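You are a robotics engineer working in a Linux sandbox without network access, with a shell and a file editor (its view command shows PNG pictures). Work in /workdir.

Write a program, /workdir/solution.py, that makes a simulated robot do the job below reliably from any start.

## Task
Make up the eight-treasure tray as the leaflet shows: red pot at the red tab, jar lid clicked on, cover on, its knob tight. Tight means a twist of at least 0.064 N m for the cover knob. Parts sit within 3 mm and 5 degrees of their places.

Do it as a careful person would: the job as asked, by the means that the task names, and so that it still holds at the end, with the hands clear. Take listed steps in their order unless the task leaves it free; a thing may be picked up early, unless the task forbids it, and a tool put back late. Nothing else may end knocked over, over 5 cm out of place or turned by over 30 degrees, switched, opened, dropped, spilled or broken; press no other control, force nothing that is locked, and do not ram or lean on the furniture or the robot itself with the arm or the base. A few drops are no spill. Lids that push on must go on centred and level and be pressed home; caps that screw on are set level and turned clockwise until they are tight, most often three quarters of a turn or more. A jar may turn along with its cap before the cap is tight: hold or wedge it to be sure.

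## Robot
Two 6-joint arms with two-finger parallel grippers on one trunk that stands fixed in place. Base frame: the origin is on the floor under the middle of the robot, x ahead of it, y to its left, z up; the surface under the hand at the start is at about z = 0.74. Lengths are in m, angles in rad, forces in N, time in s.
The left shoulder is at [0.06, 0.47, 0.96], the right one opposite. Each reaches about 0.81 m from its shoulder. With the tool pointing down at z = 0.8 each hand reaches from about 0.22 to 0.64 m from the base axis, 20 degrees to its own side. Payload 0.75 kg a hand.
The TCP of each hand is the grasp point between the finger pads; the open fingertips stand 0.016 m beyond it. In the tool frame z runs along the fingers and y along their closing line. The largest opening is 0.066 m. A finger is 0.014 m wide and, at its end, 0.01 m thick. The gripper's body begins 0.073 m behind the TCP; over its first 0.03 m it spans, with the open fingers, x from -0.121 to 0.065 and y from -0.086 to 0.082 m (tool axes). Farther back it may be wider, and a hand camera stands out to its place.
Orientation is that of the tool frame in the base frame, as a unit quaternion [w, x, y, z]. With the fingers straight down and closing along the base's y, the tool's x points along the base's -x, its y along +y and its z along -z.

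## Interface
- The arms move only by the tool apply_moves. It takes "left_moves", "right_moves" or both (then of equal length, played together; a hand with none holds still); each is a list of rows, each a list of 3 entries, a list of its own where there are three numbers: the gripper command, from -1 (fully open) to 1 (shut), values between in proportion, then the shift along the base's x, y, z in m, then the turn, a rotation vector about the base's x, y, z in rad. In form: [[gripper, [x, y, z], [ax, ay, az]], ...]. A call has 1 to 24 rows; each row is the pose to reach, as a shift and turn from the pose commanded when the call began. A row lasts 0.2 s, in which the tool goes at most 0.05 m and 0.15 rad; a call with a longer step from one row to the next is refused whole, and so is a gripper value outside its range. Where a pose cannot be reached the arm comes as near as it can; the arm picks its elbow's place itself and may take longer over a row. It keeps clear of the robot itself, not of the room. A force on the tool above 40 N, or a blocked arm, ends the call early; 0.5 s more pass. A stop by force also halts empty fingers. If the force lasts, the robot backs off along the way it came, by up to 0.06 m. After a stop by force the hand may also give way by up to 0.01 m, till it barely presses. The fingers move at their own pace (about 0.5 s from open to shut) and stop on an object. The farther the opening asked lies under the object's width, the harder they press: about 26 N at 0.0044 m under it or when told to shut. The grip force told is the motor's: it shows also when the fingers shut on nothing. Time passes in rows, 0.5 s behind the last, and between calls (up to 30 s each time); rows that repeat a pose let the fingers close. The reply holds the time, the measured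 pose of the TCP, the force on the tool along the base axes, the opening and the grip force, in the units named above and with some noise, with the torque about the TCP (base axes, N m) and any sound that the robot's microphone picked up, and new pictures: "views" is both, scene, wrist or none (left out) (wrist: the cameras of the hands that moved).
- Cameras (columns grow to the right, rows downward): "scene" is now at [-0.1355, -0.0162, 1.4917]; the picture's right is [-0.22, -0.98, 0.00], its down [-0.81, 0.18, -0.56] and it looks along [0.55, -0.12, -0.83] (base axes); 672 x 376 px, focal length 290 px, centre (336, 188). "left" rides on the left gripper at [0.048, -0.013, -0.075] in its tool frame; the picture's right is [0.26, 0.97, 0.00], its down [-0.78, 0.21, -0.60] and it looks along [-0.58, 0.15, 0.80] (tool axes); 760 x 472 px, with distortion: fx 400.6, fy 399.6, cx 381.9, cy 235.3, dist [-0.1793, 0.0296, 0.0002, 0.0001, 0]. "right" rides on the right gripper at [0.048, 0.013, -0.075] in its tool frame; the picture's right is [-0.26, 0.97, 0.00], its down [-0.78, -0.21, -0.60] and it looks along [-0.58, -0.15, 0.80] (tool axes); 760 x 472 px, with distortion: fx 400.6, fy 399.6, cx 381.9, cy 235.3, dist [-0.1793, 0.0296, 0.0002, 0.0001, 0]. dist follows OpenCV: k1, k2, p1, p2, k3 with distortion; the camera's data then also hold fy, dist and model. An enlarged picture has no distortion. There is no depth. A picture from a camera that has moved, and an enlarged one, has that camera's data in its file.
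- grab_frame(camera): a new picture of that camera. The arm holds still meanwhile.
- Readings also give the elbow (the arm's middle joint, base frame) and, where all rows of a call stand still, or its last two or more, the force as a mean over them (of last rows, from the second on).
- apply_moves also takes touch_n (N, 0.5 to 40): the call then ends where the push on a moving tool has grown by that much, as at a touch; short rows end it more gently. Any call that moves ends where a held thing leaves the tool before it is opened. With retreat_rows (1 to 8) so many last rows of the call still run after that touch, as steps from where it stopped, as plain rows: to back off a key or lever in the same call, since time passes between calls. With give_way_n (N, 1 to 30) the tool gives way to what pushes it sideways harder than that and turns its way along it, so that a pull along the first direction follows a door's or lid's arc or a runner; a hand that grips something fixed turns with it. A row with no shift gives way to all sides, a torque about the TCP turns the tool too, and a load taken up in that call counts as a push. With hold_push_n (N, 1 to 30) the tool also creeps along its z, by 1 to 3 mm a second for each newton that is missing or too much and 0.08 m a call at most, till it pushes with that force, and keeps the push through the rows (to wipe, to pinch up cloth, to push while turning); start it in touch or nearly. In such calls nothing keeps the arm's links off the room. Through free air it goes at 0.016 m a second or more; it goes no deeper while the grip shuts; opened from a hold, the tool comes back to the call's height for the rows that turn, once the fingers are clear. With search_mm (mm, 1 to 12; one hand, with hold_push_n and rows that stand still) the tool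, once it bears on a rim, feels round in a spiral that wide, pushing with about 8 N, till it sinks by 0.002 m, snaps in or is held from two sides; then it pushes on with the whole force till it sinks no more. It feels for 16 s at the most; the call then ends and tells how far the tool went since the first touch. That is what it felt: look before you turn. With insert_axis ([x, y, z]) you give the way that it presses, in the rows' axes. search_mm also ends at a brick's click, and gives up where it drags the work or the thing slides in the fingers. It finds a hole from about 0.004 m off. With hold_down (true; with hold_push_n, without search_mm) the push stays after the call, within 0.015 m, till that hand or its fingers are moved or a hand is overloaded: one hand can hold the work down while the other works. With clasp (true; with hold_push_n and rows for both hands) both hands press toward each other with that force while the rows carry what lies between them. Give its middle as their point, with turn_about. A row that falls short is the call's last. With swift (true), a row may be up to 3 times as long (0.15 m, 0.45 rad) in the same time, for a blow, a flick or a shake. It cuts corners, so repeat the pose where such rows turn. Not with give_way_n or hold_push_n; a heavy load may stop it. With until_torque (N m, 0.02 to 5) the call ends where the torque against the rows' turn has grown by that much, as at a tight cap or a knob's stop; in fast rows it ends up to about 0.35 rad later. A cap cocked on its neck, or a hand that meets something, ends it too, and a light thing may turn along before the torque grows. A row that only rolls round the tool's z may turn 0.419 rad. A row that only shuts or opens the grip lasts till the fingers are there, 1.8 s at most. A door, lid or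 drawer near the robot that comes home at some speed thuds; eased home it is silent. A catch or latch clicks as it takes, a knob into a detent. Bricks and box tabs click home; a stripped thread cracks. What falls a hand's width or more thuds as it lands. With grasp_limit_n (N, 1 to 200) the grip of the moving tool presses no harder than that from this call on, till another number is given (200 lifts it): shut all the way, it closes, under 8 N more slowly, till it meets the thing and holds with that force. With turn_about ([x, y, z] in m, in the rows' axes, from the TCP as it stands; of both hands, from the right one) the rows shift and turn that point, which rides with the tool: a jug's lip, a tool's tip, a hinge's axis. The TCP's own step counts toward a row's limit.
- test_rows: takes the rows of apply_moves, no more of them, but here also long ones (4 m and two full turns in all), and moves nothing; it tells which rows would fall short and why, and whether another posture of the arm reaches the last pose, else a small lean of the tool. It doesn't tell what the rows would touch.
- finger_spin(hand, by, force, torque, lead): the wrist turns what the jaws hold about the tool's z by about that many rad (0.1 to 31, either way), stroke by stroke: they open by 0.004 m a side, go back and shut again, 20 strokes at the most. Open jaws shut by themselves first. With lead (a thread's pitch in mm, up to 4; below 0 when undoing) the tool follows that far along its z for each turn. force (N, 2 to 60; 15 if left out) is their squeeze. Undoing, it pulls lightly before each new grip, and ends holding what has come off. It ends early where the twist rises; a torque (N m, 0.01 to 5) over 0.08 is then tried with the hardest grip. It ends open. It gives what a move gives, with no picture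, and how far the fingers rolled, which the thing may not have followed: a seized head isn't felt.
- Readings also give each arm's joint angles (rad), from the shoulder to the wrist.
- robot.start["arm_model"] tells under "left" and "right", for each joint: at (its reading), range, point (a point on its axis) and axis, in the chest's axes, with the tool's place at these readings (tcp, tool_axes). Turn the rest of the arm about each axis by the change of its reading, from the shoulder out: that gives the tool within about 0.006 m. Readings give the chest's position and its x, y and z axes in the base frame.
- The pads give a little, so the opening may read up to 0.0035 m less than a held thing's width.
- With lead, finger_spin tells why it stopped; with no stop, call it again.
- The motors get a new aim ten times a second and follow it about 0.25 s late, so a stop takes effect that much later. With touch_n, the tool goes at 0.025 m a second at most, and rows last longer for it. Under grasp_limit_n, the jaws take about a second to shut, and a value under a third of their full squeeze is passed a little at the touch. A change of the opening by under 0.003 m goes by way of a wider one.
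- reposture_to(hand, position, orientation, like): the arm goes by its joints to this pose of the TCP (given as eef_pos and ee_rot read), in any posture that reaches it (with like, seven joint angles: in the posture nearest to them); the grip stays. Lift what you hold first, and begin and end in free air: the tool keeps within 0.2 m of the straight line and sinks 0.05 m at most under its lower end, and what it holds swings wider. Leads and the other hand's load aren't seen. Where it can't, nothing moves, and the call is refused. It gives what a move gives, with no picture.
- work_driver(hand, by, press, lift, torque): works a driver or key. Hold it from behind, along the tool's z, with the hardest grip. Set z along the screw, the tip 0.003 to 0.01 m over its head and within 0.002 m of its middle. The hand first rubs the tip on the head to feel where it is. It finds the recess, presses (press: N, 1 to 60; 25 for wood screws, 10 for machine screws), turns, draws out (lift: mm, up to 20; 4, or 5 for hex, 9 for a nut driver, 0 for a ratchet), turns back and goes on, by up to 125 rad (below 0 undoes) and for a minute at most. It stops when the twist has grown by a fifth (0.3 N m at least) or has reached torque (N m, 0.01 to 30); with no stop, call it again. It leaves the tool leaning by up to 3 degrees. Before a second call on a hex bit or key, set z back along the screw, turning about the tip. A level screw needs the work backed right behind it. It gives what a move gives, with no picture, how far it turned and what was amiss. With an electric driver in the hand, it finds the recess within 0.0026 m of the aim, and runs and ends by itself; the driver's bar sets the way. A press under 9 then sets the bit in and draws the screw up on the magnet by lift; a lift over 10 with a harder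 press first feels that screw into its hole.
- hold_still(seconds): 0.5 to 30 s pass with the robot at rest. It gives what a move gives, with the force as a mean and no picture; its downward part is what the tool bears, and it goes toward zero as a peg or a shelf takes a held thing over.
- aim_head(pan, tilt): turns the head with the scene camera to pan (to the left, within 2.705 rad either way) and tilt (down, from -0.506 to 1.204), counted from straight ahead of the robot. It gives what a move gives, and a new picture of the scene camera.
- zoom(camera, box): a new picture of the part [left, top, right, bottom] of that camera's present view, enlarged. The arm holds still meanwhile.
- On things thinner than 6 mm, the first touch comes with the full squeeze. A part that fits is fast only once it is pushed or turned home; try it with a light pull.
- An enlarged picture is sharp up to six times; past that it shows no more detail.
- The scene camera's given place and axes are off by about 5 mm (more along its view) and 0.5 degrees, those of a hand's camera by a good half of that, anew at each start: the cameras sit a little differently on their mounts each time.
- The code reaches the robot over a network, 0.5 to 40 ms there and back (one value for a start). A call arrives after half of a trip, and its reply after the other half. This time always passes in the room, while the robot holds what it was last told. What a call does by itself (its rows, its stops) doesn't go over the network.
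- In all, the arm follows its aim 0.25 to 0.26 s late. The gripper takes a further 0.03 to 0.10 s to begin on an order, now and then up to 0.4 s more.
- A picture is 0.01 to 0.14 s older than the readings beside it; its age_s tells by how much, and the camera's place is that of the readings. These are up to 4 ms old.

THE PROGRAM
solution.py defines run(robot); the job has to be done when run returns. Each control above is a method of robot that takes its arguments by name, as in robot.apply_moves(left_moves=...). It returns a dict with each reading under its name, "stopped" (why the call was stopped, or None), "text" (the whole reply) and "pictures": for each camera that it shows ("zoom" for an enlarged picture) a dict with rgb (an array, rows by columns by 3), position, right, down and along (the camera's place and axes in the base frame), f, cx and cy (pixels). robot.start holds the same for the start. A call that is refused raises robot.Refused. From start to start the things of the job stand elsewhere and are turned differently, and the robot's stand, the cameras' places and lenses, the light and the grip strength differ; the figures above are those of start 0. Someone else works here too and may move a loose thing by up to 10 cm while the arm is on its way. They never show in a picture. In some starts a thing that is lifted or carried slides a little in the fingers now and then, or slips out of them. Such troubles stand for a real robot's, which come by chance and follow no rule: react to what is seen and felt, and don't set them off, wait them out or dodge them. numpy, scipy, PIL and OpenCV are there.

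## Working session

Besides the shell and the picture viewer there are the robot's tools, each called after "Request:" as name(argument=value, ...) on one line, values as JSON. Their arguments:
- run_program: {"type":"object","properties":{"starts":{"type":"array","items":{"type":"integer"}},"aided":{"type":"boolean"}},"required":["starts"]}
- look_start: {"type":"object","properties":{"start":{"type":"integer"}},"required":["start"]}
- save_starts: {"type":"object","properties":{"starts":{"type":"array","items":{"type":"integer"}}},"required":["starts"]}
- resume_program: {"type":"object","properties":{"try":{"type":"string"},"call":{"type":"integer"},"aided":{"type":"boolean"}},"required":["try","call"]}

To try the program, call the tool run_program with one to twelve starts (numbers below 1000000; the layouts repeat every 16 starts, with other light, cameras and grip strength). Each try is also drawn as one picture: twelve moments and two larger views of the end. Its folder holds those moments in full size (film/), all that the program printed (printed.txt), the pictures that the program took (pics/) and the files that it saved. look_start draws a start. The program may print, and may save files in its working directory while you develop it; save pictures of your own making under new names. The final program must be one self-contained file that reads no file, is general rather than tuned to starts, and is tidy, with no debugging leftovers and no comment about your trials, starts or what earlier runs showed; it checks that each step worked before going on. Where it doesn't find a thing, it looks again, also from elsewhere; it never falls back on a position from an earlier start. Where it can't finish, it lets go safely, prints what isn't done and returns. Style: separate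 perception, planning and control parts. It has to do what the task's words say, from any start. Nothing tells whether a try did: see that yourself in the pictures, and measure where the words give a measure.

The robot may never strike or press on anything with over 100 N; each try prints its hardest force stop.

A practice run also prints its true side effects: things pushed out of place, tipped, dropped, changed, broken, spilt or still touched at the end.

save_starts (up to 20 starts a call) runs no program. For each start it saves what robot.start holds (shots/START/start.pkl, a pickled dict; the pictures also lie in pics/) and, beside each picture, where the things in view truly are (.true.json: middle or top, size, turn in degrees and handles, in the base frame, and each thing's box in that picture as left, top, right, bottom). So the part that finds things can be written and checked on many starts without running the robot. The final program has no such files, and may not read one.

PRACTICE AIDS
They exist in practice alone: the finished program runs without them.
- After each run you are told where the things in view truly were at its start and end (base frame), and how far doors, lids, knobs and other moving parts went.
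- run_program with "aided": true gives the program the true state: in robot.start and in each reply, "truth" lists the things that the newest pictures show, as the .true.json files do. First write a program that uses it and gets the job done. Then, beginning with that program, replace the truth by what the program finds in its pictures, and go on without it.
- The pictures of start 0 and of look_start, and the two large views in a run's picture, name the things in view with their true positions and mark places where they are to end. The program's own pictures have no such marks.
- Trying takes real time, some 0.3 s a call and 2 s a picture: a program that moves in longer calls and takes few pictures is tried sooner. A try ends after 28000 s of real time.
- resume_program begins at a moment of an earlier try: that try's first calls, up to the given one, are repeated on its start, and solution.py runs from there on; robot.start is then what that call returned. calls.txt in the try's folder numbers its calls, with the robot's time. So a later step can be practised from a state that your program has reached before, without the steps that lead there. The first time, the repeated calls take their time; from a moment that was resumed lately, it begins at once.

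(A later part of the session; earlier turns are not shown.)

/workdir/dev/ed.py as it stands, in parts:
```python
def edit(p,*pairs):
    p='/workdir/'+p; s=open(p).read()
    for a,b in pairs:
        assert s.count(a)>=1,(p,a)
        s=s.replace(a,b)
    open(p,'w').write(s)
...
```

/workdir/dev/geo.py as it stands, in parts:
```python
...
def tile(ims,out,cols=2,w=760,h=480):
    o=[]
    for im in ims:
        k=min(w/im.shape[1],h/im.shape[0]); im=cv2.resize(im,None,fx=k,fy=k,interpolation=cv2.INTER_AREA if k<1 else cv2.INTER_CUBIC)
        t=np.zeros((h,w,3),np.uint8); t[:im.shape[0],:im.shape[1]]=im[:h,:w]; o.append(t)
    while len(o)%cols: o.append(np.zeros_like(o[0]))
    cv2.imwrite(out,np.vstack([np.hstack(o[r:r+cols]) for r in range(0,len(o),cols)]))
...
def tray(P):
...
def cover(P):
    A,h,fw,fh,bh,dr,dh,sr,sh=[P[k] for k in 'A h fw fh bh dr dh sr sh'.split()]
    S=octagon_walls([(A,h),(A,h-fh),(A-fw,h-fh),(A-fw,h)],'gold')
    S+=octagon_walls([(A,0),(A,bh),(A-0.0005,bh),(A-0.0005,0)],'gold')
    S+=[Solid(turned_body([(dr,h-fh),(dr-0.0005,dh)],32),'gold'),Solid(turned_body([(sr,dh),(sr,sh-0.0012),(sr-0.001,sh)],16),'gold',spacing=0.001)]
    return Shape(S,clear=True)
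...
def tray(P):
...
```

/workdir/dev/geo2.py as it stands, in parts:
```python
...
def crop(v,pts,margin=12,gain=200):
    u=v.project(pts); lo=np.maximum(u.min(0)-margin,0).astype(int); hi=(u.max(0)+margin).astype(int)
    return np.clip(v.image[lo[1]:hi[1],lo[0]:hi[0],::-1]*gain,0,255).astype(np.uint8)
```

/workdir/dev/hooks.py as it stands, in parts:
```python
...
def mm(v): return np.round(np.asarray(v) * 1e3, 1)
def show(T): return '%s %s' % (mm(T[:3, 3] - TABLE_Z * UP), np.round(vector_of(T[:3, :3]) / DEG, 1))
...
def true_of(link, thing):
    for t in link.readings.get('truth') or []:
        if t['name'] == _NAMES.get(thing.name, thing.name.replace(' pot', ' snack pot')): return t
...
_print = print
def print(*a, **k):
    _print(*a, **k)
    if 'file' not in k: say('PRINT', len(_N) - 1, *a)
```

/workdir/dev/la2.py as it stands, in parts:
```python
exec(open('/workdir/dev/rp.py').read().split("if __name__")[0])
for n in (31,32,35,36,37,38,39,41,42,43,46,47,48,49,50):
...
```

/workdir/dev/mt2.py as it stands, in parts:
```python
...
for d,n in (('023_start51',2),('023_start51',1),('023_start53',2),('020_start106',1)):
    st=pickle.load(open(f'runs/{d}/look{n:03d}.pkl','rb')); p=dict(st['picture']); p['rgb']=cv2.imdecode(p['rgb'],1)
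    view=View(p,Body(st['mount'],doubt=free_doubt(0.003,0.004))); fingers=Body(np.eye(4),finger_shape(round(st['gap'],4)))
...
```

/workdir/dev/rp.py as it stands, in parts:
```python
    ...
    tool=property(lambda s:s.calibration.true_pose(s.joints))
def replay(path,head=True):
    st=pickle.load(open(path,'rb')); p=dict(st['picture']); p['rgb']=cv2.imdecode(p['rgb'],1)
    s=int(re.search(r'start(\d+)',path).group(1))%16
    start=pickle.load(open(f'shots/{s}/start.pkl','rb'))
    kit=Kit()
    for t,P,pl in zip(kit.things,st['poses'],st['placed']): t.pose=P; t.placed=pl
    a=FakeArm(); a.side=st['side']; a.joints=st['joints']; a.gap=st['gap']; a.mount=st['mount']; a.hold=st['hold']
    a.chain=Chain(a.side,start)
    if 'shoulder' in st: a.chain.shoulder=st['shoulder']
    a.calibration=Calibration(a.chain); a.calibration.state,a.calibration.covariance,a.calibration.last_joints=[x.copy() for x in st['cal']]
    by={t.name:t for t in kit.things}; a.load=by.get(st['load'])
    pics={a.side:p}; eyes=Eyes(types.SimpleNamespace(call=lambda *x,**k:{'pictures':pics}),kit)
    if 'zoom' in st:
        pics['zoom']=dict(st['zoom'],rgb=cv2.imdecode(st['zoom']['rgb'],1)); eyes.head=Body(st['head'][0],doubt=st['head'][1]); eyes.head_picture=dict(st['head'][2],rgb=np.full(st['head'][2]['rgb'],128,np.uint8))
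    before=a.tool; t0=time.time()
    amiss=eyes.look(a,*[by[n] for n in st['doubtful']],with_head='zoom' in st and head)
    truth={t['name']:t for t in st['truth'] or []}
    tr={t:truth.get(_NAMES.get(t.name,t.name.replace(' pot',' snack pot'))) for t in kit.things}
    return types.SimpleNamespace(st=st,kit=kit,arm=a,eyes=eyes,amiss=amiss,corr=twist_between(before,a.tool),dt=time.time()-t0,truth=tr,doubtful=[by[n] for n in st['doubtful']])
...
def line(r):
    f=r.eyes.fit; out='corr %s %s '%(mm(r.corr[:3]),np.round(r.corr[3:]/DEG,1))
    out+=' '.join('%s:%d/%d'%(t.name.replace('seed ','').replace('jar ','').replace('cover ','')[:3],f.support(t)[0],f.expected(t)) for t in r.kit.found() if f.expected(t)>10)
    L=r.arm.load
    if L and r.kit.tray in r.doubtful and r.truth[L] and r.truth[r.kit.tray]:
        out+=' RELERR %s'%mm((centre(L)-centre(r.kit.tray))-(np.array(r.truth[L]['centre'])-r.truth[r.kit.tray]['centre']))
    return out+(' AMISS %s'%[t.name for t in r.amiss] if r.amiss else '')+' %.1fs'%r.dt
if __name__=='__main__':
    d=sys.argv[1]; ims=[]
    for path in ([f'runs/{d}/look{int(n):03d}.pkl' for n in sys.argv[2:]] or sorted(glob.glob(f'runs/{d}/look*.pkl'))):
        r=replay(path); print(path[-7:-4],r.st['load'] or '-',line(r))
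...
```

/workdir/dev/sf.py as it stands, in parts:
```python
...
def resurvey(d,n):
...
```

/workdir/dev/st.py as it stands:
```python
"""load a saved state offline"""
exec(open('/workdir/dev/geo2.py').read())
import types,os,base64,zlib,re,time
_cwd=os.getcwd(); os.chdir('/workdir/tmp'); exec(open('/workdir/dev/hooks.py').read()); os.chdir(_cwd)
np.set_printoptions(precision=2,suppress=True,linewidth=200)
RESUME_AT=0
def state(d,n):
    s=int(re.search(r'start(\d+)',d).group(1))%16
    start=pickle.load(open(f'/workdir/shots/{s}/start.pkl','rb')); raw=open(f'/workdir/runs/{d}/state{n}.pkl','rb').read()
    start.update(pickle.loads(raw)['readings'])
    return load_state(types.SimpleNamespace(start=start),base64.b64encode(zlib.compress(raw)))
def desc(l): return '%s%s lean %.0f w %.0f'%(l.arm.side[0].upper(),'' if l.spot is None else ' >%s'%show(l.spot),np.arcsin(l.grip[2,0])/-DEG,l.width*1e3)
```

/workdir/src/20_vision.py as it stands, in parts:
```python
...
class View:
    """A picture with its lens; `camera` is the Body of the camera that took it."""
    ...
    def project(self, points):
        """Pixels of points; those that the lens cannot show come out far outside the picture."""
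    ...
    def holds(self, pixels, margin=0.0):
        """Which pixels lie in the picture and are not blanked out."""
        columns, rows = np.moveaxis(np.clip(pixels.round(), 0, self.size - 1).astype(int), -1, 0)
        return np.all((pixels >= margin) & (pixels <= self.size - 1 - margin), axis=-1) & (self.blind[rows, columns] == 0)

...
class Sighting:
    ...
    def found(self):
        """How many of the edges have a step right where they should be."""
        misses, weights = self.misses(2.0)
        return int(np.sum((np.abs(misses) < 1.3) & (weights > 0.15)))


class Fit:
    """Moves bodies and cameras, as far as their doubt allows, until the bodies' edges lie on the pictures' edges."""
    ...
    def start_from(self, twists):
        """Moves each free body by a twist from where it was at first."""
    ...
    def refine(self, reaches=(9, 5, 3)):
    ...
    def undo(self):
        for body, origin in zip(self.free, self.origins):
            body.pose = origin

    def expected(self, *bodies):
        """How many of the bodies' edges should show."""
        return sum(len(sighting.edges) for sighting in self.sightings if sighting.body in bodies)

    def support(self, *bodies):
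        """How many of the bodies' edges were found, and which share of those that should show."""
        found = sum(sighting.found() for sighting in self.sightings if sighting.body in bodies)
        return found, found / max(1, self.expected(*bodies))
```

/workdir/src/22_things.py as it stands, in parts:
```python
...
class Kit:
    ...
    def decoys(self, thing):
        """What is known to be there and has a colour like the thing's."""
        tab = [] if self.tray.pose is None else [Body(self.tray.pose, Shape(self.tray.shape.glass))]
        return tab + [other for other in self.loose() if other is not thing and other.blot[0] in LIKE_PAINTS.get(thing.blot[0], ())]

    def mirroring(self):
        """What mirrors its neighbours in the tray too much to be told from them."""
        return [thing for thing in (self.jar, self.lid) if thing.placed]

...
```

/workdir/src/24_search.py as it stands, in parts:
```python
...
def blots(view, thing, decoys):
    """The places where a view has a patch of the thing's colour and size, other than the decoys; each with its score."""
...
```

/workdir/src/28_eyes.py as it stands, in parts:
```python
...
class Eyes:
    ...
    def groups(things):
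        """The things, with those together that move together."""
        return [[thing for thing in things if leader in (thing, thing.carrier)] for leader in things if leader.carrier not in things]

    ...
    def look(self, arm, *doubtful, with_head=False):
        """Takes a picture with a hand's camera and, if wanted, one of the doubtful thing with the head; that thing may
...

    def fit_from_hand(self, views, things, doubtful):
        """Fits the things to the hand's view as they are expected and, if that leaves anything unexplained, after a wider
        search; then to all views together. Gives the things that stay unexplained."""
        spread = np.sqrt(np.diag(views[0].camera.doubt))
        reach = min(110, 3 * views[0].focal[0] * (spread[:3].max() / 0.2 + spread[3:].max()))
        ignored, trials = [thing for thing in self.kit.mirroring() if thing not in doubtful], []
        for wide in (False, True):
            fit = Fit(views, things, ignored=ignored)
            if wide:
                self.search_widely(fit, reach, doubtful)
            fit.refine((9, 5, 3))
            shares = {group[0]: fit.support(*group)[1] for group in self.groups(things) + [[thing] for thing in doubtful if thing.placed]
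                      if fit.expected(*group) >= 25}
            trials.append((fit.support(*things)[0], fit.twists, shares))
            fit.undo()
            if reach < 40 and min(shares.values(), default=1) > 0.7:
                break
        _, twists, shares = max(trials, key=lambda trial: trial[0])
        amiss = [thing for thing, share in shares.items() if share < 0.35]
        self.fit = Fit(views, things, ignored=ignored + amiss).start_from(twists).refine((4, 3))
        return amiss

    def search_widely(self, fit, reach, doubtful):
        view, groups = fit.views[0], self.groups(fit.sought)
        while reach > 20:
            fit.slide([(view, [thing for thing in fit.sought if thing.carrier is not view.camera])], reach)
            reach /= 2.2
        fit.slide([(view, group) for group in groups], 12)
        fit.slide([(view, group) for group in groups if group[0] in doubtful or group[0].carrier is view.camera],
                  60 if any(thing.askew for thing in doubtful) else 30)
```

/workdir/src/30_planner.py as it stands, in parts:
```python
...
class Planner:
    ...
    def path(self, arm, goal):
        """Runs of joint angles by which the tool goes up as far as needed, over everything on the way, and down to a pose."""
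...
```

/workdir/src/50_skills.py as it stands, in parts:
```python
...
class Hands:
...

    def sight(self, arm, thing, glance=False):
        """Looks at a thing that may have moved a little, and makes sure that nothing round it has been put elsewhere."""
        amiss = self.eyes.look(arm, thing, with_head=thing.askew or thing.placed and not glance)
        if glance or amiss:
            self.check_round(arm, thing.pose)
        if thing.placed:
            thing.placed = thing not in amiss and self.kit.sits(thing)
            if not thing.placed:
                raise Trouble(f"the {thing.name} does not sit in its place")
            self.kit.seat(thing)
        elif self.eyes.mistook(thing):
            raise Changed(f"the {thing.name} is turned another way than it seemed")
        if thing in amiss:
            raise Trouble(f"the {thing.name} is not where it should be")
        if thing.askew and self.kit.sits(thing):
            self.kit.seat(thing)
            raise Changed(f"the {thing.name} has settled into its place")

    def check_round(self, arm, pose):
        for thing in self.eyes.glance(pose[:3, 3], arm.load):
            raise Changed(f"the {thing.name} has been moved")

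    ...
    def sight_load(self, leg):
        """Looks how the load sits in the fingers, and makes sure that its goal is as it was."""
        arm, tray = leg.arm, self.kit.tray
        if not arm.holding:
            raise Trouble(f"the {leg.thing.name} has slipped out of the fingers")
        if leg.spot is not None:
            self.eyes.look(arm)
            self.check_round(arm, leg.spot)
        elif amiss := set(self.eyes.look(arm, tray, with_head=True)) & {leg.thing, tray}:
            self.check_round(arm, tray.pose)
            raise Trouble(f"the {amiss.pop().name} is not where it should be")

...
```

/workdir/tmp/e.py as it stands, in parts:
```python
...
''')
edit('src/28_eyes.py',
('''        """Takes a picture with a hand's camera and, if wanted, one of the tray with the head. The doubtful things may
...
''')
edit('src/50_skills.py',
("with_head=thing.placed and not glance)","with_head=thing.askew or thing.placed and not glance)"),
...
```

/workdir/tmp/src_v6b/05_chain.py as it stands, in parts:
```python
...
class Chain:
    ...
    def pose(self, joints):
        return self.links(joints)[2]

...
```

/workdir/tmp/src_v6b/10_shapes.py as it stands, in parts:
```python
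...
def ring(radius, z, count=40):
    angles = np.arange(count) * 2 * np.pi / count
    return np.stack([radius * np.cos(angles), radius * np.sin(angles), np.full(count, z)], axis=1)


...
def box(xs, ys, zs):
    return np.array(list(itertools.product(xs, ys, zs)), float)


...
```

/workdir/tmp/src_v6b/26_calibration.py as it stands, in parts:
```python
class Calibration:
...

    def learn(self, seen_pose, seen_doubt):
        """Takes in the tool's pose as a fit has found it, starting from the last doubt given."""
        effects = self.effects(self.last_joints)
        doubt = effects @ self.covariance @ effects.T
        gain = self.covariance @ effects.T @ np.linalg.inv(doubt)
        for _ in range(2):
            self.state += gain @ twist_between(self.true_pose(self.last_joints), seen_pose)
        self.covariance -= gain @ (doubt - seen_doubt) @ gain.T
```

```bash
cd /workdir; for d in runs/02[3-8]_*; do grep -H AMISS $d/dev.txt | sed -e 's#runs/##; s#/dev.txt:##' -e 's/sd \[[^]]*\]//' -e "s/ pot'//g; s/'//g" | cut -c1-230; done | grep -v "028_start\(71\|73\|59\|81\)" | head -70; grep -c "  look" runs/02[3-8]_*/dev.txt | awk -F: '{s+=$2} END {print s}'
```

```text
023_start48  look009 t=72 right corr [ 0.2  0.3 -0.2] [-0.  -0.1 -0.1]  red:101/113 tea:29/37 yel:11/14 pin:203/216 jar:107/124 lid:33/34 AMISS [tray] 0.9s
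023_start48  look010 t=82 right corr [-0.8 -0.9 -0.6] [-0.3  0.3  0.1]  tra:491/551 tea:142/142 yel:191/199 blu:21/21 cov:178/179 AMISS [seed jar] 1.3s
023_start48  look011 t=92 right corr [ 1.3 -0.4  0.4] [ 0.1 -0.2  0. ]  tra:224/272 red:93/94 tea:36/39 ora:46/55 pur:133/143 yel:150/153 blu:152/159 pin:43/53 gre:69/101 cov:298/398 lid:48/48 AMISS [seed jar] 1.6s
023_start48  look012 t=105 right corr [0.3 0.1 0.2] [-0.1  0.   0.1]  tra:279/332 tea:64/81 pin:93/95 cov:303/404 lid:21/21 kno:71/74 AMISS [seed jar] 1.1s
023_start48  look013 t=118 right corr [-0.2 -0.1  0. ] [ 0.1  0.  -0.1]  tra:201/250 red:100/102 tea:79/82 ora:37/45 pur:109/121 yel:61/66 blu:155/166 pin:27/27 gre:65/95 cov:216/279 lid:46/48 kno:45/48 AMISS [seed jar] 1.6s
023_start48  look014 t=142 right corr [ 0.7 -0.4  0.2] [-0.1  0.   0. ]  tra:82/86 red:136/144 tea:213/217 yel:278/293 pin:244/245 lid:48/48 kno:83/85 AMISS [seed jar] 1.5s
023_start48  look015 t=152 right corr [-0.5  0.1 -0.3] [ 0.1  0.  -0.1]  tra:240/296 red:195/196 tea:117/120 ora:40/45 pur:106/120 yel:46/46 blu:158/166 pin:46/47 gre:65/94 cov:225/294 lid:40/40 kno:44/45 AMISS [seed jar] 1.7s
023_start48  look096 t=684 left corr [-0.1  0.  -0.3] [-0.  0. -0.]  tra:161/181 red:120/153 tea:210/218 ora:284/289 pur:146/148 yel:102/107 blu:141/148 pin:142/147 gre:129/150 cov:712/813 AMISS [cover knob] 3.2s
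023_start51  look007 t=77 right corr [-6.  -7.1  0.1] [-0.1 -0.1  0. ]  tra:258/315 red:190/190 tea:220/223 ora:13/14 pur:89/101 blu:149/161 pin:212/213 gre:38/58 cov:145/154 lid:29/29 kno:42/44 AMISS [seed jar] 1.8s
023_start51  look025 t=193 right corr [-0.6  0.1  0.2] [-0.1  0.1  0. ]  tra:491/536 red:251/263 tea:198/198 pur:19/19 yel:217/217 blu:147/152 pin:14/14 gre:0/24 cov:598/626 AMISS [orange] 1.8s
023_start51  look037 t=283 right corr [-1.7 -2.5 -1.1] [-0.1  0.3 -0.1]  tra:170/196 red:66/76 tea:118/118 ora:136/147 blu:29/50 pin:159/159 AMISS [cover knob] 1.1s
023_start53  look001 t=26 left corr [ 4.3 -5.9 -0.6] [-0.1 -0.4  3.9]  tra:203/259 ora:156/164 pur:12/12 cov:517/532 AMISS [green] 1.3s
023_start53  look010 t=87 right corr [-1.  -1.1 -0.6] [-0.   0.1  0.1]  tra:465/515 red:21/21 tea:127/133 blu:16/16 cov:356/358 jar:114/173 lid:48/48 AMISS [yellow] 1.6s
023_start53  look011 t=90 right corr [ 0.1 -0.1  0.1] [ 0.1  0.1 -0. ]  tra:460/521 red:21/21 tea:110/124 blu:16/16 cov:352/354 jar:113/169 lid:48/48 AMISS [yellow] 1.4s
023_start53  look017 t=120 right corr [-0.1 -0.3  0.2] [-0.   0.1  0.1]  tra:470/507 red:21/21 tea:112/125 blu:16/16 cov:237/238 lid:42/47 AMISS [yellow] 1.5s
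023_start53  look026 t=188 right corr [-0.3  0.4 -0.7] [ 0.1  0.2 -0. ]  tra:380/410 red:204/216 tea:106/124 blu:120/125 cov:420/459 AMISS [yellow] 1.7s
023_start53  look027 t=191 right corr [0.1 0.2 0.2] [0. 0. 0.]  tra:376/422 red:205/213 tea:104/124 blu:121/127 cov:415/455 AMISS [yellow] 1.7s
023_start53  look033 t=226 right corr [-0.2  0.1 -0.1] [-0. -0.  0.]  tra:299/363 red:186/195 tea:224/243 pur:121/121 blu:104/119 cov:221/222 AMISS [yellow] 1.6s
023_start53  look043 t=304 right corr [ 0.4 -0.  -1.2] [-0.2 -0.2  0.1]  tra:301/351 red:171/171 tea:147/170 ora:162/171 blu:16/16 cov:225/227 kno:57/60 AMISS [yellow] 1.5s
023_start53  look044 t=307 right corr [-0.1 -0.1  0.2] [ 0.1 -0.  -0. ]  tra:271/325 red:171/171 tea:140/170 ora:158/168 blu:16/16 cov:225/227 kno:25/26 AMISS [yellow] 1.6s
023_start53  look045 t=317 right corr [-0.5  0.1  0.2] [-0.  -0.  -0.1]  tra:340/393 red:171/171 tea:201/204 ora:159/172 blu:16/16 cov:225/227 AMISS [yellow] 1.7s
023_start55  look015 t=124 right corr [0.9 1.  1.9] [0.1 0.  0. ]  tra:431/459 red:16/16 tea:42/42 pur:40/40 blu:13/13 cov:341/377 jar:103/157 AMISS [yellow] 1.6s
023_start55  look016 t=127 right corr [ 0.6  0.  -0.2] [ 0.1 -0.1 -0.1]  tra:406/435 red:16/16 tea:39/39 pur:40/40 blu:13/13 cov:304/338 jar:92/153 AMISS [yellow] 1.3s
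023_start55  look021 t=162 right corr [ 0.1  0.2 -0.3] [ 0.2 -0.2 -0. ]  tra:425/468 red:16/16 tea:42/42 pur:40/40 blu:13/13 cov:603/642 lid:49/51 AMISS [yellow] 1.7s
023_start55  look022 t=165 right corr [-0.   0.1 -0.4] [0.1 0.2 0.1]  tra:417/444 red:16/16 tea:39/39 pur:40/40 blu:13/13 cov:588/615 lid:51/53 AMISS [yellow] 1.8s
023_start55  look035 t=253 right corr [ 0.   0.1 -0.2] [0. 0. 0.]  tra:374/406 red:203/213 tea:215/218 pur:67/67 blu:12/12 cov:328/360 AMISS [yellow] 1.6s
023_start55  look039 t=284 left corr [0. 0. 0.] [0. 0. 0.]  ora:101/135 AMISS [cover] 0.4s
023_start55  look089 t=670 right corr [0. 0. 0.] [-0. -0.  0.]   AMISS [cover knob] 0.4s
023_start55  look090 t=690 right corr [0. 0. 0.] [ 0. -0.  0.]   AMISS [cover knob] 0.4s
023_start55  look091 t=710 right corr [0. 0. 0.] [ 0.  0. -0.]   AMISS [cover knob] 0.3s
023_start55  look092 t=729 right corr [0. 0. 0.] [ 0. -0. -0.]   AMISS [cover knob] 0.4s
023_start55  look093 t=749 right corr [0. 0. 0.] [-0.  0.  0.]   AMISS [cover knob] 0.3s
023_start55  look094 t=769 right corr [0. 0. 0.] [ 0.  0. -0.]   AMISS [cover knob] 0.4s
023_start55  look095 t=788 right corr [0. 0. 0.] [-0. -0.  0.]   AMISS [cover knob] 0.3s
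023_start55  look096 t=808 right corr [0. 0. 0.] [0. 0. 0.]   AMISS [cover knob] 0.4s
023_start55  look097 t=828 right corr [0. 0. 0.] [ 0. -0.  0.]   AMISS [cover knob] 0.5s
023_start55  look098 t=848 right corr [-0.  0. -0.] [ 0. -0. -0.]   AMISS [cover knob] 0.4s
023_start57  look007 t=78 right corr [-1.8 -1.1 -4.1] [ 0.2 -0.1 -0. ]  red:85/92 tea:27/27 pur:13/19 blu:49/56 pin:135/145 AMISS [seed jar] 0.9s
023_start57  look011 t=114 right corr [-1.8  0.1 -0.3] [ 0.4  0.3 -0.1]  tra:426/470 red:38/38 pur:25/25 cov:426/446 jar:92/146 AMISS [yellow] 1.6s
023_start57  look012 t=117 right corr [ 0.1 -0.3 -0.1] [-0.  -0.1  0.1]  tra:400/448 red:38/38 pur:25/25 cov:397/420 jar:96/149 AMISS [yellow] 1.3s
023_start57  look089 t=688 left corr [-0.3  0.1 -0.3] [ 0.  0. -0.]  cov:127/158 AMISS [tray] 1.1s
025_start70  look010 t=78 right corr [-0.9 -0.4 -1.4] [ 0.4 -0.1  0.3]  tra:425/478 red:12/12 tea:40/40 pur:19/19 pin:26/26 cov:487/492 jar:101/141 AMISS [yellow] 1.1s
025_start70  look011 t=80 right corr [0.3 0.2 0. ] [ 0.  -0.1  0. ]  tra:425/468 red:16/16 tea:48/48 pur:24/24 blu:14/14 pin:34/35 cov:482/489 jar:90/138 AMISS [yellow] 1.4s
025_start70  look012 t=102 right corr [-0.5 -0.8  0.4] [-0.1  0.1  0. ]  tra:511/557 red:16/16 tea:48/48 pur:24/24 blu:14/14 pin:35/35 cov:603/657 jar:117/151 AMISS [yellow] 1.0s
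025_start70  look017 t=132 right corr [ 0. -0.  0.] [0. 0. 0.]  tra:441/487 red:16/16 tea:43/43 pur:24/24 blu:14/14 pin:30/30 cov:531/539 lid:36/41 AMISS [yellow] 0.8s
025_start70  look018 t=139 right corr [-0.4 -0.1  0.5] [-0.1  0.  -0.1]  tra:535/578 red:16/16 tea:44/44 pur:24/24 blu:14/14 pin:30/30 cov:628/699 lid:58/60 AMISS [yellow] 0.9s
025_start70  look026 t=199 right corr [0.6 0.2 0.3] [ 0. -0.  0.]  yel:85/88 pin:21/21 kno:82/84 AMISS [teal] 0.4s
025_start70  look028 t=204 right corr [0.1 0.  0.2] [ 0. -0.  0.]  tea:115/125 AMISS [yellow] 0.3s
025_start76  look002 t=26 right corr [  5.3 -10.2  -0.9] [-0.6  0.5 -0. ]  tra:122/169 red:18/19 tea:196/220 pin:33/71 jar:105/152 kno:82/85 AMISS [yellow] 0.8s
025_start76  look003 t=36 right corr [ 3.2  2.5 -0.2] [ 0.   0.5 -0.1]  tra:170/188 red:182/183 tea:111/120 ora:93/132 pur:72/89 blu:156/174 pin:159/183 gre:64/115 cov:268/418 jar:112/152 lid:46/48 AMISS [yellow] 1.2s
025_start76  look004 t=39 right corr [-0.2 -0.1 -0. ] [0.1 0.  0.1]  tra:154/191 red:199/200 tea:125/127 ora:84/101 pur:50/67 blu:112/125 pin:174/176 gre:54/99 cov:343/437 jar:119/143 lid:46/48 AMISS [yellow] 1.2s
025_start76  look022 t=149 right corr [ 0.2 -0.  -0.2] [-0.  0.  0.]  tra:206/207 red:161/169 tea:133/136 pur:73/77 yel:78/205 blu:15/15 gre:19/19 cov:50/52 AMISS [pink] 0.7s
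025_start76  look044 t=353 left corr [-0.3 -0.   0.8] [-0.1  0.2  0.1]  ora:55/66 cov:208/210 AMISS [green] 0.3s
025_start76  look048 t=383 left corr [0.1 0.7 0.3] [ 0.  -0.1 -0. ]  tra:77/102 red:60/89 tea:27/74 ora:144/239 pur:99/107 yel:97/141 blu:38/55 pin:108/128 gre:261/263 cov:628/651 AMISS [cover knob] 1.5s
025_start76  look052 t=438 left corr [0.6 0.8 0.3] [ 0.1 -0.1 -0. ]  tra:78/105 red:59/89 tea:30/72 ora:135/236 pur:111/120 yel:81/141 blu:38/56 pin:109/128 gre:264/269 cov:643/661 AMISS [cover knob] 1.2s
025_start77  look002 t=23 right corr [-0.1  6.8 -0. ] [ 1.1 -0.1 -3.2]  tra:73/163 red:12/13 tea:195/198 yel:223/224 pin:155/163 lid:48/48 kno:87/88 AMISS [seed jar] 0.8s
025_start77  look010 t=71 right corr [-0.5 -0.1  0.6] [ 0.  -0.1 -0. ]  tra:482/534 red:21/21 tea:141/142 blu:12/12 pin:77/78 cov:253/255 jar:112/169 AMISS [yellow] 1.4s
025_start77  look011 t=73 right corr [-0.1  0.3  0.3] [ 0.  -0.1  0. ]  tra:464/517 red:21/21 tea:128/129 blu:12/12 pin:74/75 cov:255/258 jar:111/167 AMISS [yellow] 1.3s
025_start77  look017 t=108 right corr [-0.2  0.  -0. ] [-0.1  0.  -0. ]  tra:491/541 red:21/21 tea:128/129 blu:12/12 pin:75/75 cov:467/491 lid:46/48 AMISS [yellow] 1.0s
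025_start77  look019 t=122 right corr [-0.1 -0.1  0.2] [-0.  -0.1 -0. ]  tra:474/514 red:21/21 tea:128/129 blu:12/12 pin:74/75 cov:238/239 lid:59/61 AMISS [yellow] 0.9s
025_start77  look023 t=145 right corr [-0.2  0.7 -0.7] [0.2 0.3 0.1]  tra:377/410 red:200/206 tea:128/129 blu:154/170 pin:75/75 cov:419/462 AMISS [yellow] 1.1s
025_start77  look024 t=148 right corr [-0.   0.   0.2] [0.  0.  0.1]  tra:353/394 red:193/203 tea:135/136 blu:145/158 pin:77/77 cov:361/406 AMISS [yellow] 0.9s
025_start77  look025 t=157 right corr [-0.1 -0.4  0.3] [-0.2 -0.1 -0. ]  tra:473/522 red:252/259 tea:135/136 blu:141/151 pin:77/77 cov:612/657 AMISS [yellow] 0.9s
025_start78  look016 t=105 right corr [0.4 0.3 0.1] [-0.1 -0.2  0.2]  tra:106/108 red:128/143 yel:167/175 blu:118/137 pin:138/163 AMISS [purple] 0.6s
026_start76  look001 t=217 left corr [1.  0.9 0.6] [-0.1  0.1  0.2]  tra:310/371 red:240/270 tea:284/292 pur:220/220 yel:269/321 blu:111/342 pin:78/90 gre:108/109 cov:243/282 kno:41/47 AMISS [orange] 1.7s
026_start76  look002 t=223 left corr [ 0.  -0.3  0.2] [ 0.1 -0.  -0. ]  tra:306/365 red:230/260 tea:271/280 pur:234/234 yel:270/322 blu:328/329 pin:88/97 gre:108/109 cov:244/281 kno:39/44 AMISS [orange] 1.2s
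027_start65  look010 t=69 right corr [ 1.4 -1.6 -0.8] [-0.2 -0.3  0.2]  tra:493/543 tea:225/225 pur:16/16 yel:139/139 blu:17/17 cov:285/287 jar:103/168 AMISS [cover knob] 1.5s
027_start65  look011 t=72 right corr [-0.6  0.  -1.9] [-0.1 -0.1 -0. ]  tra:474/524 tea:225/225 pur:16/16 yel:133/135 blu:17/17 cov:280/282 jar:115/174 AMISS [cover knob] 1.4s
027_start65  look016 t=105 right corr [ 0.5 -2.  -2.4] [-0.2  0.  -0.3]  tra:462/517 red:25/25 tea:233/247 pur:38/38 yel:111/139 blu:61/75 cov:289/293 lid:26/32 AMISS [cover knob] 1.1s
027_start65  look017 t=107 right corr [-0.3 -0.1  0.1] [ 0. -0. -0.]  tra:446/508 red:15/15 tea:232/235 pur:32/32 yel:88/135 blu:44/59 cov:290/291 lid:27/32 AMISS [cover knob] 0.9s
3115
```

```bash
cd /workdir; grep -n "look07[5-9]\|look08[0-7]\|look00[1-4]" runs/028_start100/dev.txt | cut -c1-220; for r in 027_start68 028_start71 028_start56 027_start86; do grep "look00[1-4]" runs/$r/dev.txt | cut -c1-200; done
```

```text
3:  look001 t=16 left corr [-1.2 12.5  0.2] [-4.2  2.8  4.7] sd [1.4 1.2 1. ] red:110/133 pur:88/163 blu:159/160 AMISS ['tray', 'orange pot', 'green pot', 'cover'] 1.3s
4:  look002 t=25 right corr [ 1.2 12.9 -2.2] [-2.7 -2.2  2.1] sd [0.7 1.  0.6] tra:28/38 red:110/111 tea:218/220 yel:213/214 pin:179/183 jar:88/154 lid:48/48 kno:84/87 AMISS ['blue pot'] 1.1s
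5:  look003 t=28 right corr [-0.2  0.2 -0.9] [-0.2  0.1  0. ] sd [0.7 1.1 0.8] red:68/69 tea:138/138 yel:217/219 blu:5/13 pin:197/199 jar:71/154 lid:48/48  0.7s
9:  look004 t=41 left corr [-3.8  2.4 -0.8] [-0.   0.3  1.1] sd [0.5 0.7 0.3] tra:190/208 red:95/129 pur:62/169 blu:130/138 gre:95/103 cov:74/81  0.8s
271:  look075 t=624 right corr [ 0.7  0.7 -0. ] [ 0.1 -0.5  0.2] sd [1.1 1.2 0.2] tra:18/18 yel:120/124  0.1s
274:  look076 t=630 right corr [-0.1  0.1  0.1] [ 0.  0. -0.] sd [1.3 1.2 1.2] tra:12/12 yel:105/130  0.2s
277:  look077 t=634 right corr [ 0.6 -1.  -0.4] [-0.3  0.  -0. ] sd [1.  0.8 0.5] tra:79/102 ora:86/93 pur:143/155 yel:115/130  0.3s
280:  look078 t=651 right corr [ 0.1 -0.5  0.8] [-0.1  0.2 -0.3] sd [1.  0.8 0.2] tra:49/50 tea:86/87 ora:136/136 pur:31/31 yel:165/181  0.3s
295:  look079 t=674 right corr [-5.7 -5.  -5. ] [-1.2  1.4 -0.1] sd [1.1 1.2 1.7] pin:37/75  0.2s
299:  look080 t=683 right corr [ 1.2 -1.1  6.2] [-0.5 -0.8  0.5] sd [1.1 0.9 0.4] red:19/110 tea:51/121 ora:56/171 pur:1/79 yel:119/123 AMISS ['tray'] 0.6s
305:  look081 t=685 right corr [0.6 0.1 0.6] [-0.1 -0.3  0.1] sd [1.1 0.8 0.4] red:23/121 tea:51/131 ora:57/170 pur:2/72 yel:111/115 AMISS ['tray'] 0.5s
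307:  look082 t=688 right corr [-0.1  0.1  0.1] [0.1 0.  0.1] sd [1.1 0.8 0.3] tra:0/50 red:0/12 tea:48/77 ora:57/135 pur:0/22 yel:84/91  0.4s
310:  look083 t=694 right corr [-0.2 -0.  -0. ] [0. 0. 0.] sd [1.2 0.9 0.9] tea:23/40 ora:29/75 yel:67/69 AMISS ['tray'] 0.4s
313:  look084 t=708 right corr [-0.6  3.3 -2.2] [ 0.7  0.1 -0.3] sd [0.7 0.7 0.8] tea:4/68 ora:27/46 yel:70/70 pin:129/150 AMISS ['tray'] 0.6s
316:  look085 t=723 right corr [-0.1 -0.   0.9] [ 0.1 -0.1  0. ] sd [0.7 0.6 0.4] tea:2/67 ora:25/51 yel:117/117 pin:131/154 AMISS ['tray'] 0.4s
322:  look086 t=736 left corr [-1.2  0.6  0.2] [0.1 0.3 0.1] sd [0.7 0.7 0.3] tra:40/77 tea:153/160 ora:74/83 pur:14/40 yel:150/162 pin:141/165  0.4s
324:  look087 t=739 left corr [-0.6  0.4 -0.6] [ 0.2 -0.1  0.1] sd [0.7 0.7 0.2] tra:27/54 tea:47/49 ora:108/118 pur:40/59 yel:109/129 pin:58/61  0.3s
  look001 t=15 left corr [13.  -9.4 -0.6] [-3.8  2.8  5.6] sd [1.6 3.9 1.6] tra:274/279 AMISS ['red pot', 'orange pot', 'purple pot', 'blue pot', 'green pot', 'cover'] 0.8s
  look002 t=23 right corr [19.5 -7.   0. ] [-2.7 -1.7  1.6] sd [0.7 1.1 0.7] red:62/112 tea:219/220 yel:214/215 pin:180/183 jar:103/154 lid:48/48 kno:84/87 AMISS ['blue pot'] 0.7s
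  look003 t=34 left corr [ 3.3 -0.5  4.5] [-0.3  0.5  0.1] sd [0.5 0.6 0.2] tra:192/208 red:100/131 pur:131/169 blu:125/141 gre:96/105 cov:82/88  0.7s
  look004 t=37 left corr [ 0.3  0.5 -0.1] [ 0.  -0.  -0.1] sd [0.5 0.5 0.3] tra:128/151 red:56/73 pur:154/172 gre:15/15 cov:30/30 AMISS ['blue pot'] 0.4s
  look001 t=17 left corr [-4.4 -2.6 -0.9] [-3.6  1.3  1.4] sd [0.6 1.  0.5] tra:206/212 red:78/87 tea:45/45 ora:70/138 pur:126/130 blu:80/87 pin:15/20 AMISS ['green pot', 'cover'] 1.3s
  look002 t=26 right corr [-0.6 -3.1  0.6] [0.3 0.7 3. ] sd [0.6 0.7 0.5] tra:87/126 red:60/66 tea:214/217 yel:215/224 blu:91/93 pin:154/154 jar:95/119 lid:37/37 kno:46/47  1.2s
  look003 t=38 left corr [-2.4  1.2  1.8] [0.2 0.7 0.1] sd [1.6 1.1 0.1] tra:48/55 cov:303/318  0.2s
  look004 t=40 left corr [-0.1 -0.6 -0.8] [ 0.  0. -0.] sd [1.8 0.9 0.1] tra:19/31 cov:263/272  0.5s
  look001 t=18 left corr [ 1.7  1.9 -0.5] [ 2.4 -0.2  0.6] sd [0.5 0.5 0.3] tra:179/245 ora:215/216 pur:42/42 gre:89/105 cov:551/615  1.0s
  look002 t=27 right corr [ 1.7 -4.3 -0.1] [-3.4 -3.4  5.4] sd [1.1 2.  0.7] red:0/13 tea:219/220 yel:219/220 blu:1/17 kno:78/81 AMISS ['tray', 'pink pot', 'seed jar', 'jar lid'] 0.9s
  look003 t=34 right corr [0.7 1.6 0.5] [-0.2 -0.4  0.2] sd [0.9 1.  0.4] red:37/37 tea:125/135 yel:18/20 pin:85/90 jar:93/120 lid:13/13  0.3s
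  look004 t=36 right corr [-0.4 -0.1 -0.1] [-0.1  0.1  0.1] sd [0.8 0.8 0.3] tea:28/30 pin:82/85 jar:96/120  0.2s
  look001 t=18 left corr [ 1.1 -2.6 -2.2] [ 1.  -1.7  0. ] sd [0.4 0.5 0.3] tra:269/288 ora:115/118 pur:57/57 gre:169/191 cov:554/577  1.0s
  look002 t=26 right corr [ 3.5  0.  -0.9] [-2.5 -2.7  7.1] sd [0.8 1.5 1. ] red:7/18 tea:219/220 yel:218/220 blu:18/26 pin:75/91 kno:78/82 AMISS ['tray', 'seed jar'] 0.7s
  look003 t=39 left corr [1.  0.  0.5] [ 0.2 -0.1  0.1] sd [0.8 0.6 0.2] tra:147/156 pur:176/180 gre:114/122 cov:208/222  0.3s
  look004 t=41 left corr [ 0.2 -0.4  0.3] [-0.   0.   0.1] sd [0.7 0.6 0.2] tra:88/106 pur:90/101 gre:28/30 cov:95/95  0.3s
```

```bash
cd /workdir; export OMP_NUM_THREADS=1 OPENBLAS_NUM_THREADS=1; cat > dev/fl.py <<'E'
"""first looks benchmark"""
src=open('/workdir/dev/rp.py').read(); exec(src[:src.index("if __name__")])
tot=[]
for d in sorted(glob.glob('runs/02[2-9]_*')+glob.glob('runs/03*')):
    if d[5:8] in ('024','026'): continue
    for n in (1,2):
        try: r=replay(f'{d}/look{n:03d}.pkl')
        except FileNotFoundError: continue
        f=r.eyes.fit; s=f.support(*r.kit.found()); tot.append((s[0],len(r.amiss),r.dt))
        if len(r.amiss)>1 or s[1]<0.7: print(d[5:],n,line(r)[:200])
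print(len(tot),np.sum(tot,axis=0))
E
time python3 dev/fl.py
```

```text
022_start37 1 corr [-2.3 -3.7 -0.5] [ 0.  -0.4  4.2] tra:234/281 pur:22/23 cov:547/573 AMISS ['orange pot', 'green pot'] 0.9s
027_start68 1 corr [13.  -9.4 -0.6] [-3.8  2.8  5.6] tra:274/279 AMISS ['red pot', 'orange pot', 'purple pot', 'blue pot', 'green pot', 'cover'] 0.9s
027_start86 2 corr [ 3.5  0.  -0.9] [-2.5 -2.7  7.1] red:7/18 tea:219/220 yel:218/220 blu:18/26 pin:80/91 kno:78/82 AMISS ['tray', 'seed jar'] 0.8s
028_start100 1 corr [-1.2 12.5  0.3] [-4.2  2.8  4.7] red:110/133 pur:89/163 blu:159/160 AMISS ['tray', 'orange pot', 'green pot', 'cover'] 1.0s
028_start56 2 corr [ 1.5 -4.1 -0.1] [-3.4 -3.4  5.4] tra:153/191 red:15/15 tea:219/220 yel:219/220 blu:27/27 lid:42/42 kno:78/81 AMISS ['pink pot', 'seed jar'] 0.9s
56 [53550.      21.      53.25]
real	1m10.532s
user	1m10.152s
sys	0m1.419s
```

```bash
cd /workdir; export OMP_NUM_THREADS=1 OPENBLAS_NUM_THREADS=1; cp -r src tmp/src_v7; python3 - <<'E'
import sys; sys.path.insert(0,'dev'); from ed import *
s=open('src/28_eyes.py').read()
a=s.index("    def fit_from_hand"); b=s.index("    def search_widely")
new='''    def fit_from_hand(self, views, things, doubtful):
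        """Fits the things to the hand's view as they are expected and, while that leaves anything unexplained, after wider
        searches with the camera rolled a little; then to all views together. Gives the fit and what stays unexplained."""
        camera, ignored, trials = views[0].camera, [thing for thing in self.kit.mirroring() if thing not in doubtful], []
        spread, axis = np.sqrt(np.diag(camera.doubt)), np.r_[0, 0, 0, camera.pose[:3, 2]]
        reach = min(110, 3 * views[0].focal[0] * (spread[:3].max() / 0.2 + spread[3:].max()))
        likely_roll = camera.doubt @ axis / np.sqrt(axis @ camera.doubt @ axis)
        for roll in [None, 0] + [0.8, -0.8, 1.6, -1.6, 2.4, -2.4] * int(reach > 80):
            fit = Fit(views, things, ignored=ignored)
            if roll is not None:
                fit.start_from(np.outer([body is camera for body in fit.free], roll * likely_roll))
                self.search_widely(fit, reach, doubtful)
            fit.refine((9, 5, 3))
            shares = {group[0]: fit.support(*group)[1] for group in self.groups(things) + [[thing] for thing in doubtful if thing.placed]
                      if fit.expected(*group) >= 25}
            trials.append((fit.support(*things)[0], fit.twists, shares))
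            fit.undo()
            if (reach < 40 or roll is not None) and min(shares.values(), default=1) > 0.7:
                break
        _, twists, shares = max(trials, key=lambda trial: trial[0])
        amiss = [thing for thing, share in shares.items() if share < 0.35]
        self.fit = Fit(views, things, ignored=ignored + amiss).start_from(twists).refine((4, 3))
        return amiss

'''
open('src/28_eyes.py','w').write(s[:a]+new+s[b:])
E
time python3 dev/fl.py
```

```text
56 [56736.       1.     102.74]
real	2m1.491s
user	1m58.856s
sys	0m2.499s
```

```bash
cd /workdir; export OMP_NUM_THREADS=1 OPENBLAS_NUM_THREADS=1; python3 - <<'E'
import sys; sys.path.insert(0,'dev'); from ed import *
edit('src/26_calibration.py',('''    def learn(self''','''    def loosen(self):
        """Gives up much of the certainty gained, so that a wrong lesson can be unlearned."""
        self.covariance += np.diag((self.SPREAD / 2) ** 2)

    def learn(self'''))
edit('src/50_skills.py',('''    def sight(self, arm, thing, glance=False):
        """Looks at a thing that may have moved a little, and makes sure that nothing round it has been put elsewhere."""
        amiss = self.eyes.look(arm, thing, with_head=thing.askew or thing.placed and not glance)
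        if glance or amiss:
            self.check_round(arm, thing.pose)
''','''    def look_at(self, arm, thing, with_head, glance=False):
        """Looks at a thing that may have moved a little, and makes sure that nothing round it has been put elsewhere. Where
        the hand misses what the head still sees, the arm may be wrong about itself. Gives what stays amiss."""
        amiss = self.eyes.look(arm, thing, with_head=with_head)
        if glance or amiss:
            self.check_round(arm, thing.pose)
        if thing in amiss or self.kit.tray in amiss:
            arm.calibration.loosen()
            amiss = self.eyes.look(arm, thing, with_head=with_head)
        return amiss

    def sight(self, arm, thing, glance=False):
        """Makes sure that a thing is as it is taken to be."""
        amiss = self.look_at(arm, thing, thing.askew or thing.placed and not glance, glance)
'''),('''        elif amiss := set(self.eyes.look(arm, tray, with_head=True)) & {leg.thing, tray}:
            self.check_round(arm, tray.pose)
''','''        elif amiss := set(self.look_at(arm, tray, with_head=True)) & {leg.thing, tray}:
'''))
edit('dev/rp.py',("def replay(path,head=True):","def replay(path,head=True,loosen=False):"),("    by={t.name","    if loosen: a.calibration.loosen()\n    by={t.name"))
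E
cat > dev/t1.py <<'E'
src=open('/workdir/dev/rp.py').read(); exec(src[:src.index("if __name__")])
for a in sys.argv[1:]:
    d,n=a.split(':')
    for lo in (False,True):
        r=replay(f'runs/{d}/look{int(n):03d}.pkl',loosen=lo); print(a,lo,line(r)[:220])
E
python3 dev/t1.py 028_start100:80 028_start100:81 028_start100:84 023_start48:9 023_start57:89 023_start55:89 025_start76:48
```

```text
028_start100:80 False corr [ 1.2 -1.1  6.2] [-0.5 -0.8  0.5] red:18/110 tea:50/120 ora:55/171 pur:3/79 yel:119/123 AMISS ['tray'] 0.8s
028_start100:80 True corr [2.4 4.4 6.2] [ 0.7 -1.1 -0.1] tra:61/63 red:105/110 tea:95/100 ora:162/171 pur:80/83 yel:119/123 2.0s
028_start100:81 False corr [0.7 0.1 0.6] [-0.1 -0.3  0.1] red:21/121 tea:51/131 ora:56/170 pur:2/72 yel:111/115 AMISS ['tray'] 0.7s
028_start100:81 True corr [2.6 5.6 0.3] [ 1.2 -0.3 -0.4] tra:59/59 red:108/115 tea:108/113 ora:161/171 pur:79/81 yel:113/116 2.6s
028_start100:84 False corr [-0.6  3.3 -2.2] [ 0.7  0.1 -0.3] tea:4/68 ora:27/46 yel:70/70 pin:129/150 AMISS ['tray'] 0.6s
028_start100:84 True corr [-0.8  3.5 -2.4] [ 0.6 -0.  -0.4] tea:4/67 ora:27/46 yel:70/70 pin:130/150 AMISS ['tray'] 2.5s
023_start48:9 False corr [ 0.2  0.3 -0.2] [-0.  -0.2 -0.1] red:101/113 tea:33/38 yel:11/14 pin:203/216 jar:107/124 lid:34/34 AMISS ['tray'] 0.6s
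023_start48:9 True corr [-0.2  0.5 -0.1] [-0.1 -0.2 -0.3] red:100/112 tea:33/41 yel:11/14 pin:204/216 jar:107/124 lid:33/34 AMISS ['tray'] 2.9s
023_start57:89 False corr [-0.4 -0.5 -0.6] [-0.   0.1  0. ] tra:8/33 pin:11/11 cov:131/157 0.6s
023_start57:89 True corr [-0.4 -3.4 -2.7] [-0.3  0.1  0.2] tra:21/32 cov:132/157 0.6s
023_start55:89 False corr [0. 0. 0.] [-0. -0.  0.]  AMISS ['cover knob'] 0.2s
023_start55:89 True corr [0. 0. 0.] [-0. -0.  0.]  AMISS ['cover knob'] 0.7s
025_start76:48 False corr [0.1 0.7 0.3] [ 0.  -0.1 -0. ] tra:76/102 red:58/89 tea:27/74 ora:145/239 pur:99/107 yel:97/141 blu:38/55 pin:108/128 gre:262/263 cov:628/651 AMISS ['cover knob'] 1.6s
025_start76:48 True corr [0.1 0.9 0.4] [ 0.  -0.1 -0. ] tra:76/102 red:60/89 tea:26/74 ora:146/239 pur:99/107 yel:96/141 blu:37/55 pin:111/128 gre:261/263 cov:629/651 AMISS ['cover knob'] 6.0s
```

```bash
cd /workdir; export OMP_NUM_THREADS=1 OPENBLAS_NUM_THREADS=1; ls runs/028_start{71,73,59,56,81,100}/survey*.pkl | sed 's#runs/028_##; s#/survey#:#; s#.pkl##' | tr '\n' ' '; echo; grep -h "find.*cover [01]" runs/028_start{71,73,59}/dev.txt | cut -c1-120 | head -12; cat dev/a3.py; sed -n 1,200p src/15_models.py | grep -n -A16 "def cover_shape"; grep -n "COVER" src/15_models.py src/00_head.py | head -5
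```

```text
start100:398 start100:402 start100:406 start100:431 start100:470 start100:474 start100:693 start100:786 start100:823 start100:827 start100:866 start100:870 start100:9 start100:909 start100:913 start56:258 start56:425 start56:592 start56:691 start56:714 start56:9 start59:12 start59:294 start59:405 start59:429 start59:471 start59:515 start59:562 start59:659 start59:740 start71:461 start71:498 start71:535 start71:572 start71:609 start71:646 start71:683 start71:720 start71:757 start71:794 start71:831 start71:835 start71:9 start73:436 start73:473 start73:510 start73:547 start73:584 start73:621 start73:658 start73:695 start73:732 start73:769 start73:806 start73:810 start73:9 start81:451 start81:520 start81:524 start81:540 start81:544 start81:560 start81:564 start81:576 start81:580 start81:596 start81:600 start81:616 start81:9 
  find 4 ['cover 0.50 False', 'cover knob 0.50 False'] 2.9s
  find 1 ['cover 0.50 False'] 0.6s
  find 1 ['cover 0.50 False'] 0.8s
  find 1 ['cover 0.50 False'] 0.6s
  find 1 ['cover 0.50 False'] 0.5s
  find 1 ['cover 0.50 False'] 0.2s
  find 1 ['cover 0.50 False'] 0.6s
  find 1 ['cover 0.50 False'] 1.0s
  find 1 ['cover 0.50 False'] 1.3s
  find 1 ['cover 0.50 False'] 0.1s
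  find 1 ['cover 0.50 False'] 0.6s
  find 1 ['cover 0.50 False'] 2.4s
exec(open('/workdir/dev/sf.py').read().split("if __name__")[0])
d,n=sys.argv[1].split(':')
st=pickle.load(open(f'runs/{d}/survey{n}.pkl','rb')); ims=[cv2.imdecode(z['rgb'],1)[...,::-1] for z in st['zooms'][:4]]
h=max(i.shape[0] for i in ims); w=max(i.shape[1] for i in ims); ims=[np.pad(i,((0,h-i.shape[0]),(0,w-i.shape[1]),(0,0))) for i in ims]
cv2.imwrite('tmp/a.png',np.vstack([np.hstack(ims[2:]),np.hstack(ims[:2])]))
44:def cover_shape():
45-    metal = [Solid(turned_body([(0.0154, COVER_DISC - 0.002), (0.0154, COVER_DISC)], 32), "gold"),
46-             Solid(turned_body([(0.002, COVER_DISC), (0.002, COVER_STUD)], 16), "gold", None, 0.001)]
47-    return Shape([*octagon_walls([(a, z) for a in (0.1125, 0.1164) for z in (COVER_TOP - 0.0006, COVER_TOP)], "trim"),
48-                  *octagon_walls([(a, z) for a in (0.1161, 0.1166) for z in (0, 0.0038)], "trim"), *metal],
49-                 glass=[Solid(np.vstack([octagon(0.1166, 0), octagon(0.1166, COVER_TOP)]))])
50-
51-
52-def jar_shape():
53-    return Shape([Solid(turned_body([(0.026, 0), (0.028, 0.002), (0.028, 0.0375), (0.027, 0.0385)]), "white"),
54-                  Solid(turned_body([(0.0238, 0.0385), (0.0238, JAR_TOP)]), "white")],
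55-                 [Border(ring(0.0238, JAR_TOP), "white"), Border(ring(0.0215, JAR_TOP)[::-1], "white")])
56-
57-
58-def lid_shape():
59-    return Shape([Solid(turned_body([(0.0283, 0), (0.0283, 0.0096), (0.0277, 0.011), (0.0263, LID_HEIGHT)]), "gold")])
60-
src/15_models.py:10:COVER_SEAT, COVER_TOP, COVER_DISC, COVER_STUD = 0.0215, 0.0427, 0.044, 0.053
src/15_models.py:45:    metal = [Solid(turned_body([(0.0154, COVER_DISC - 0.002), (0.0154, COVER_DISC)], 32), "gold"),
src/15_models.py:46:             Solid(turned_body([(0.002, COVER_DISC), (0.002, COVER_STUD)], 16), "gold", None, 0.001)]
src/15_models.py:47:    return Shape([*octagon_walls([(a, z) for a in (0.1125, 0.1164) for z in (COVER_TOP - 0.0006, COVER_TOP)], "trim"),
src/15_models.py:49:                 glass=[Solid(np.vstack([octagon(0.1166, 0), octagon(0.1166, COVER_TOP)]))])
```

```bash
cd /workdir; export OMP_NUM_THREADS=1 OPENBLAS_NUM_THREADS=1; cat > dev/t2.py <<'E'
exec(open('/workdir/dev/sf.py').read().split("if __name__")[0])
ims=[]
for a in sys.argv[1:]:
    d,n=a.split(':'); j=resurvey(d,n); tr=true_of(j.link,j.kit.cover); _print(a,tr['centre'],tr['yaw'],tr['tilt'],'est',j.kit.cover.pose is not None and show(j.kit.cover.pose))
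    vs=[View(z,j.eyes.head) for z in j.zooms[:4]]; c=np.array(tr['centre'])
    pts=box((-.14,.14),(-.14,.14),(-.02,.04))+c
    v=max(vs,key=lambda v:v.holds(v.project(pts)).mean()+v.holds(v.project(c[None]))[0]); ims.append(crop(v,pts,4))
    for v in vs: _print('   ',v.holds(v.project(ring(.116,0,16)+c)).mean(),[(round(float(s),2),mm(p[:2])) for s,p in sorted(blots(v,j.kit.cover,j.kit.decoys(j.kit.cover)),key=lambda l:-l[0])[:4]])
tile(ims,'tmp/a.png',3,500,420)
E
python3 dev/t2.py 028_start71:461 028_start73:436 028_start59:405
```

```text
028_start71:461 [0.564, 0.21, 0.791] -87.0 11 est False
    0.5625 [(0.59, array([582., 218.])), (0.38, array([513., -31.])), (0.35, array([534.,  47.])), (0.35, array([531.,  71.]))]
    0.0 [(0.5, array([ 468., -490.])), (0.5, array([540.,  41.])), (0.39, array([513., -28.])), (0.39, array([603.,  38.]))]
    1.0 [(0.59, array([582., 218.])), (0.53, array([756.,  74.])), (0.5, array([897., 113.])), (0.45, array([897.,   2.]))]
    0.0 [(0.54, array([ 372., -553.])), (0.53, array([759., -70.])), (0.5, array([ 468., -490.])), (0.5, array([ 372., -451.]))]
028_start73:436 [0.561, 0.243, 0.795] -90.0 14 est False
    0.5625 [(0.6, array([600., 254.])), (0.41, array([522., -31.])), (0.36, array([540.,  65.])), (0.36, array([543.,  44.]))]
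    0.0 [(0.51, array([546.,  41.])), (0.5, array([ 483., -487.])), (0.45, array([594.,  44.])), (0.38, array([ 387., -448.]))]
    1.0 [(0.6, array([600., 254.])), (0.52, array([774.,  62.])), (0.43, array([897., 221.])), (0.43, array([522., -31.]))]
    0.0 [(0.53, array([774., -82.])), (0.49, array([ 483., -487.])), (0.47, array([ 387., -550.])), (0.46, array([552.,  35.]))]
028_start59:405 [0.537, -0.045, 0.797] -63.0 15 est False
    0.375 [(0.61, array([567., -37.])), (0.31, array([456., -10.])), (0.3, array([420., -37.])), (0.19, array([507.,  71.]))]
    0.5 [(0.6, array([567., -37.])), (0.5, array([ 423., -634.])), (0.4, array([ 303., -643.])), (0.37, array([ 330., -526.]))]
    0.4375 [(0.54, array([567., -34.])), (0.32, array([831.,  56.])), (0.29, array([456., -13.])), (0.27, array([654.,  50.]))]
    0.8125 [(0.6, array([567., -37.])), (0.56, array([855., -67.])), (0.52, array([ 855., -184.])), (0.51, array([714., -88.]))]
```

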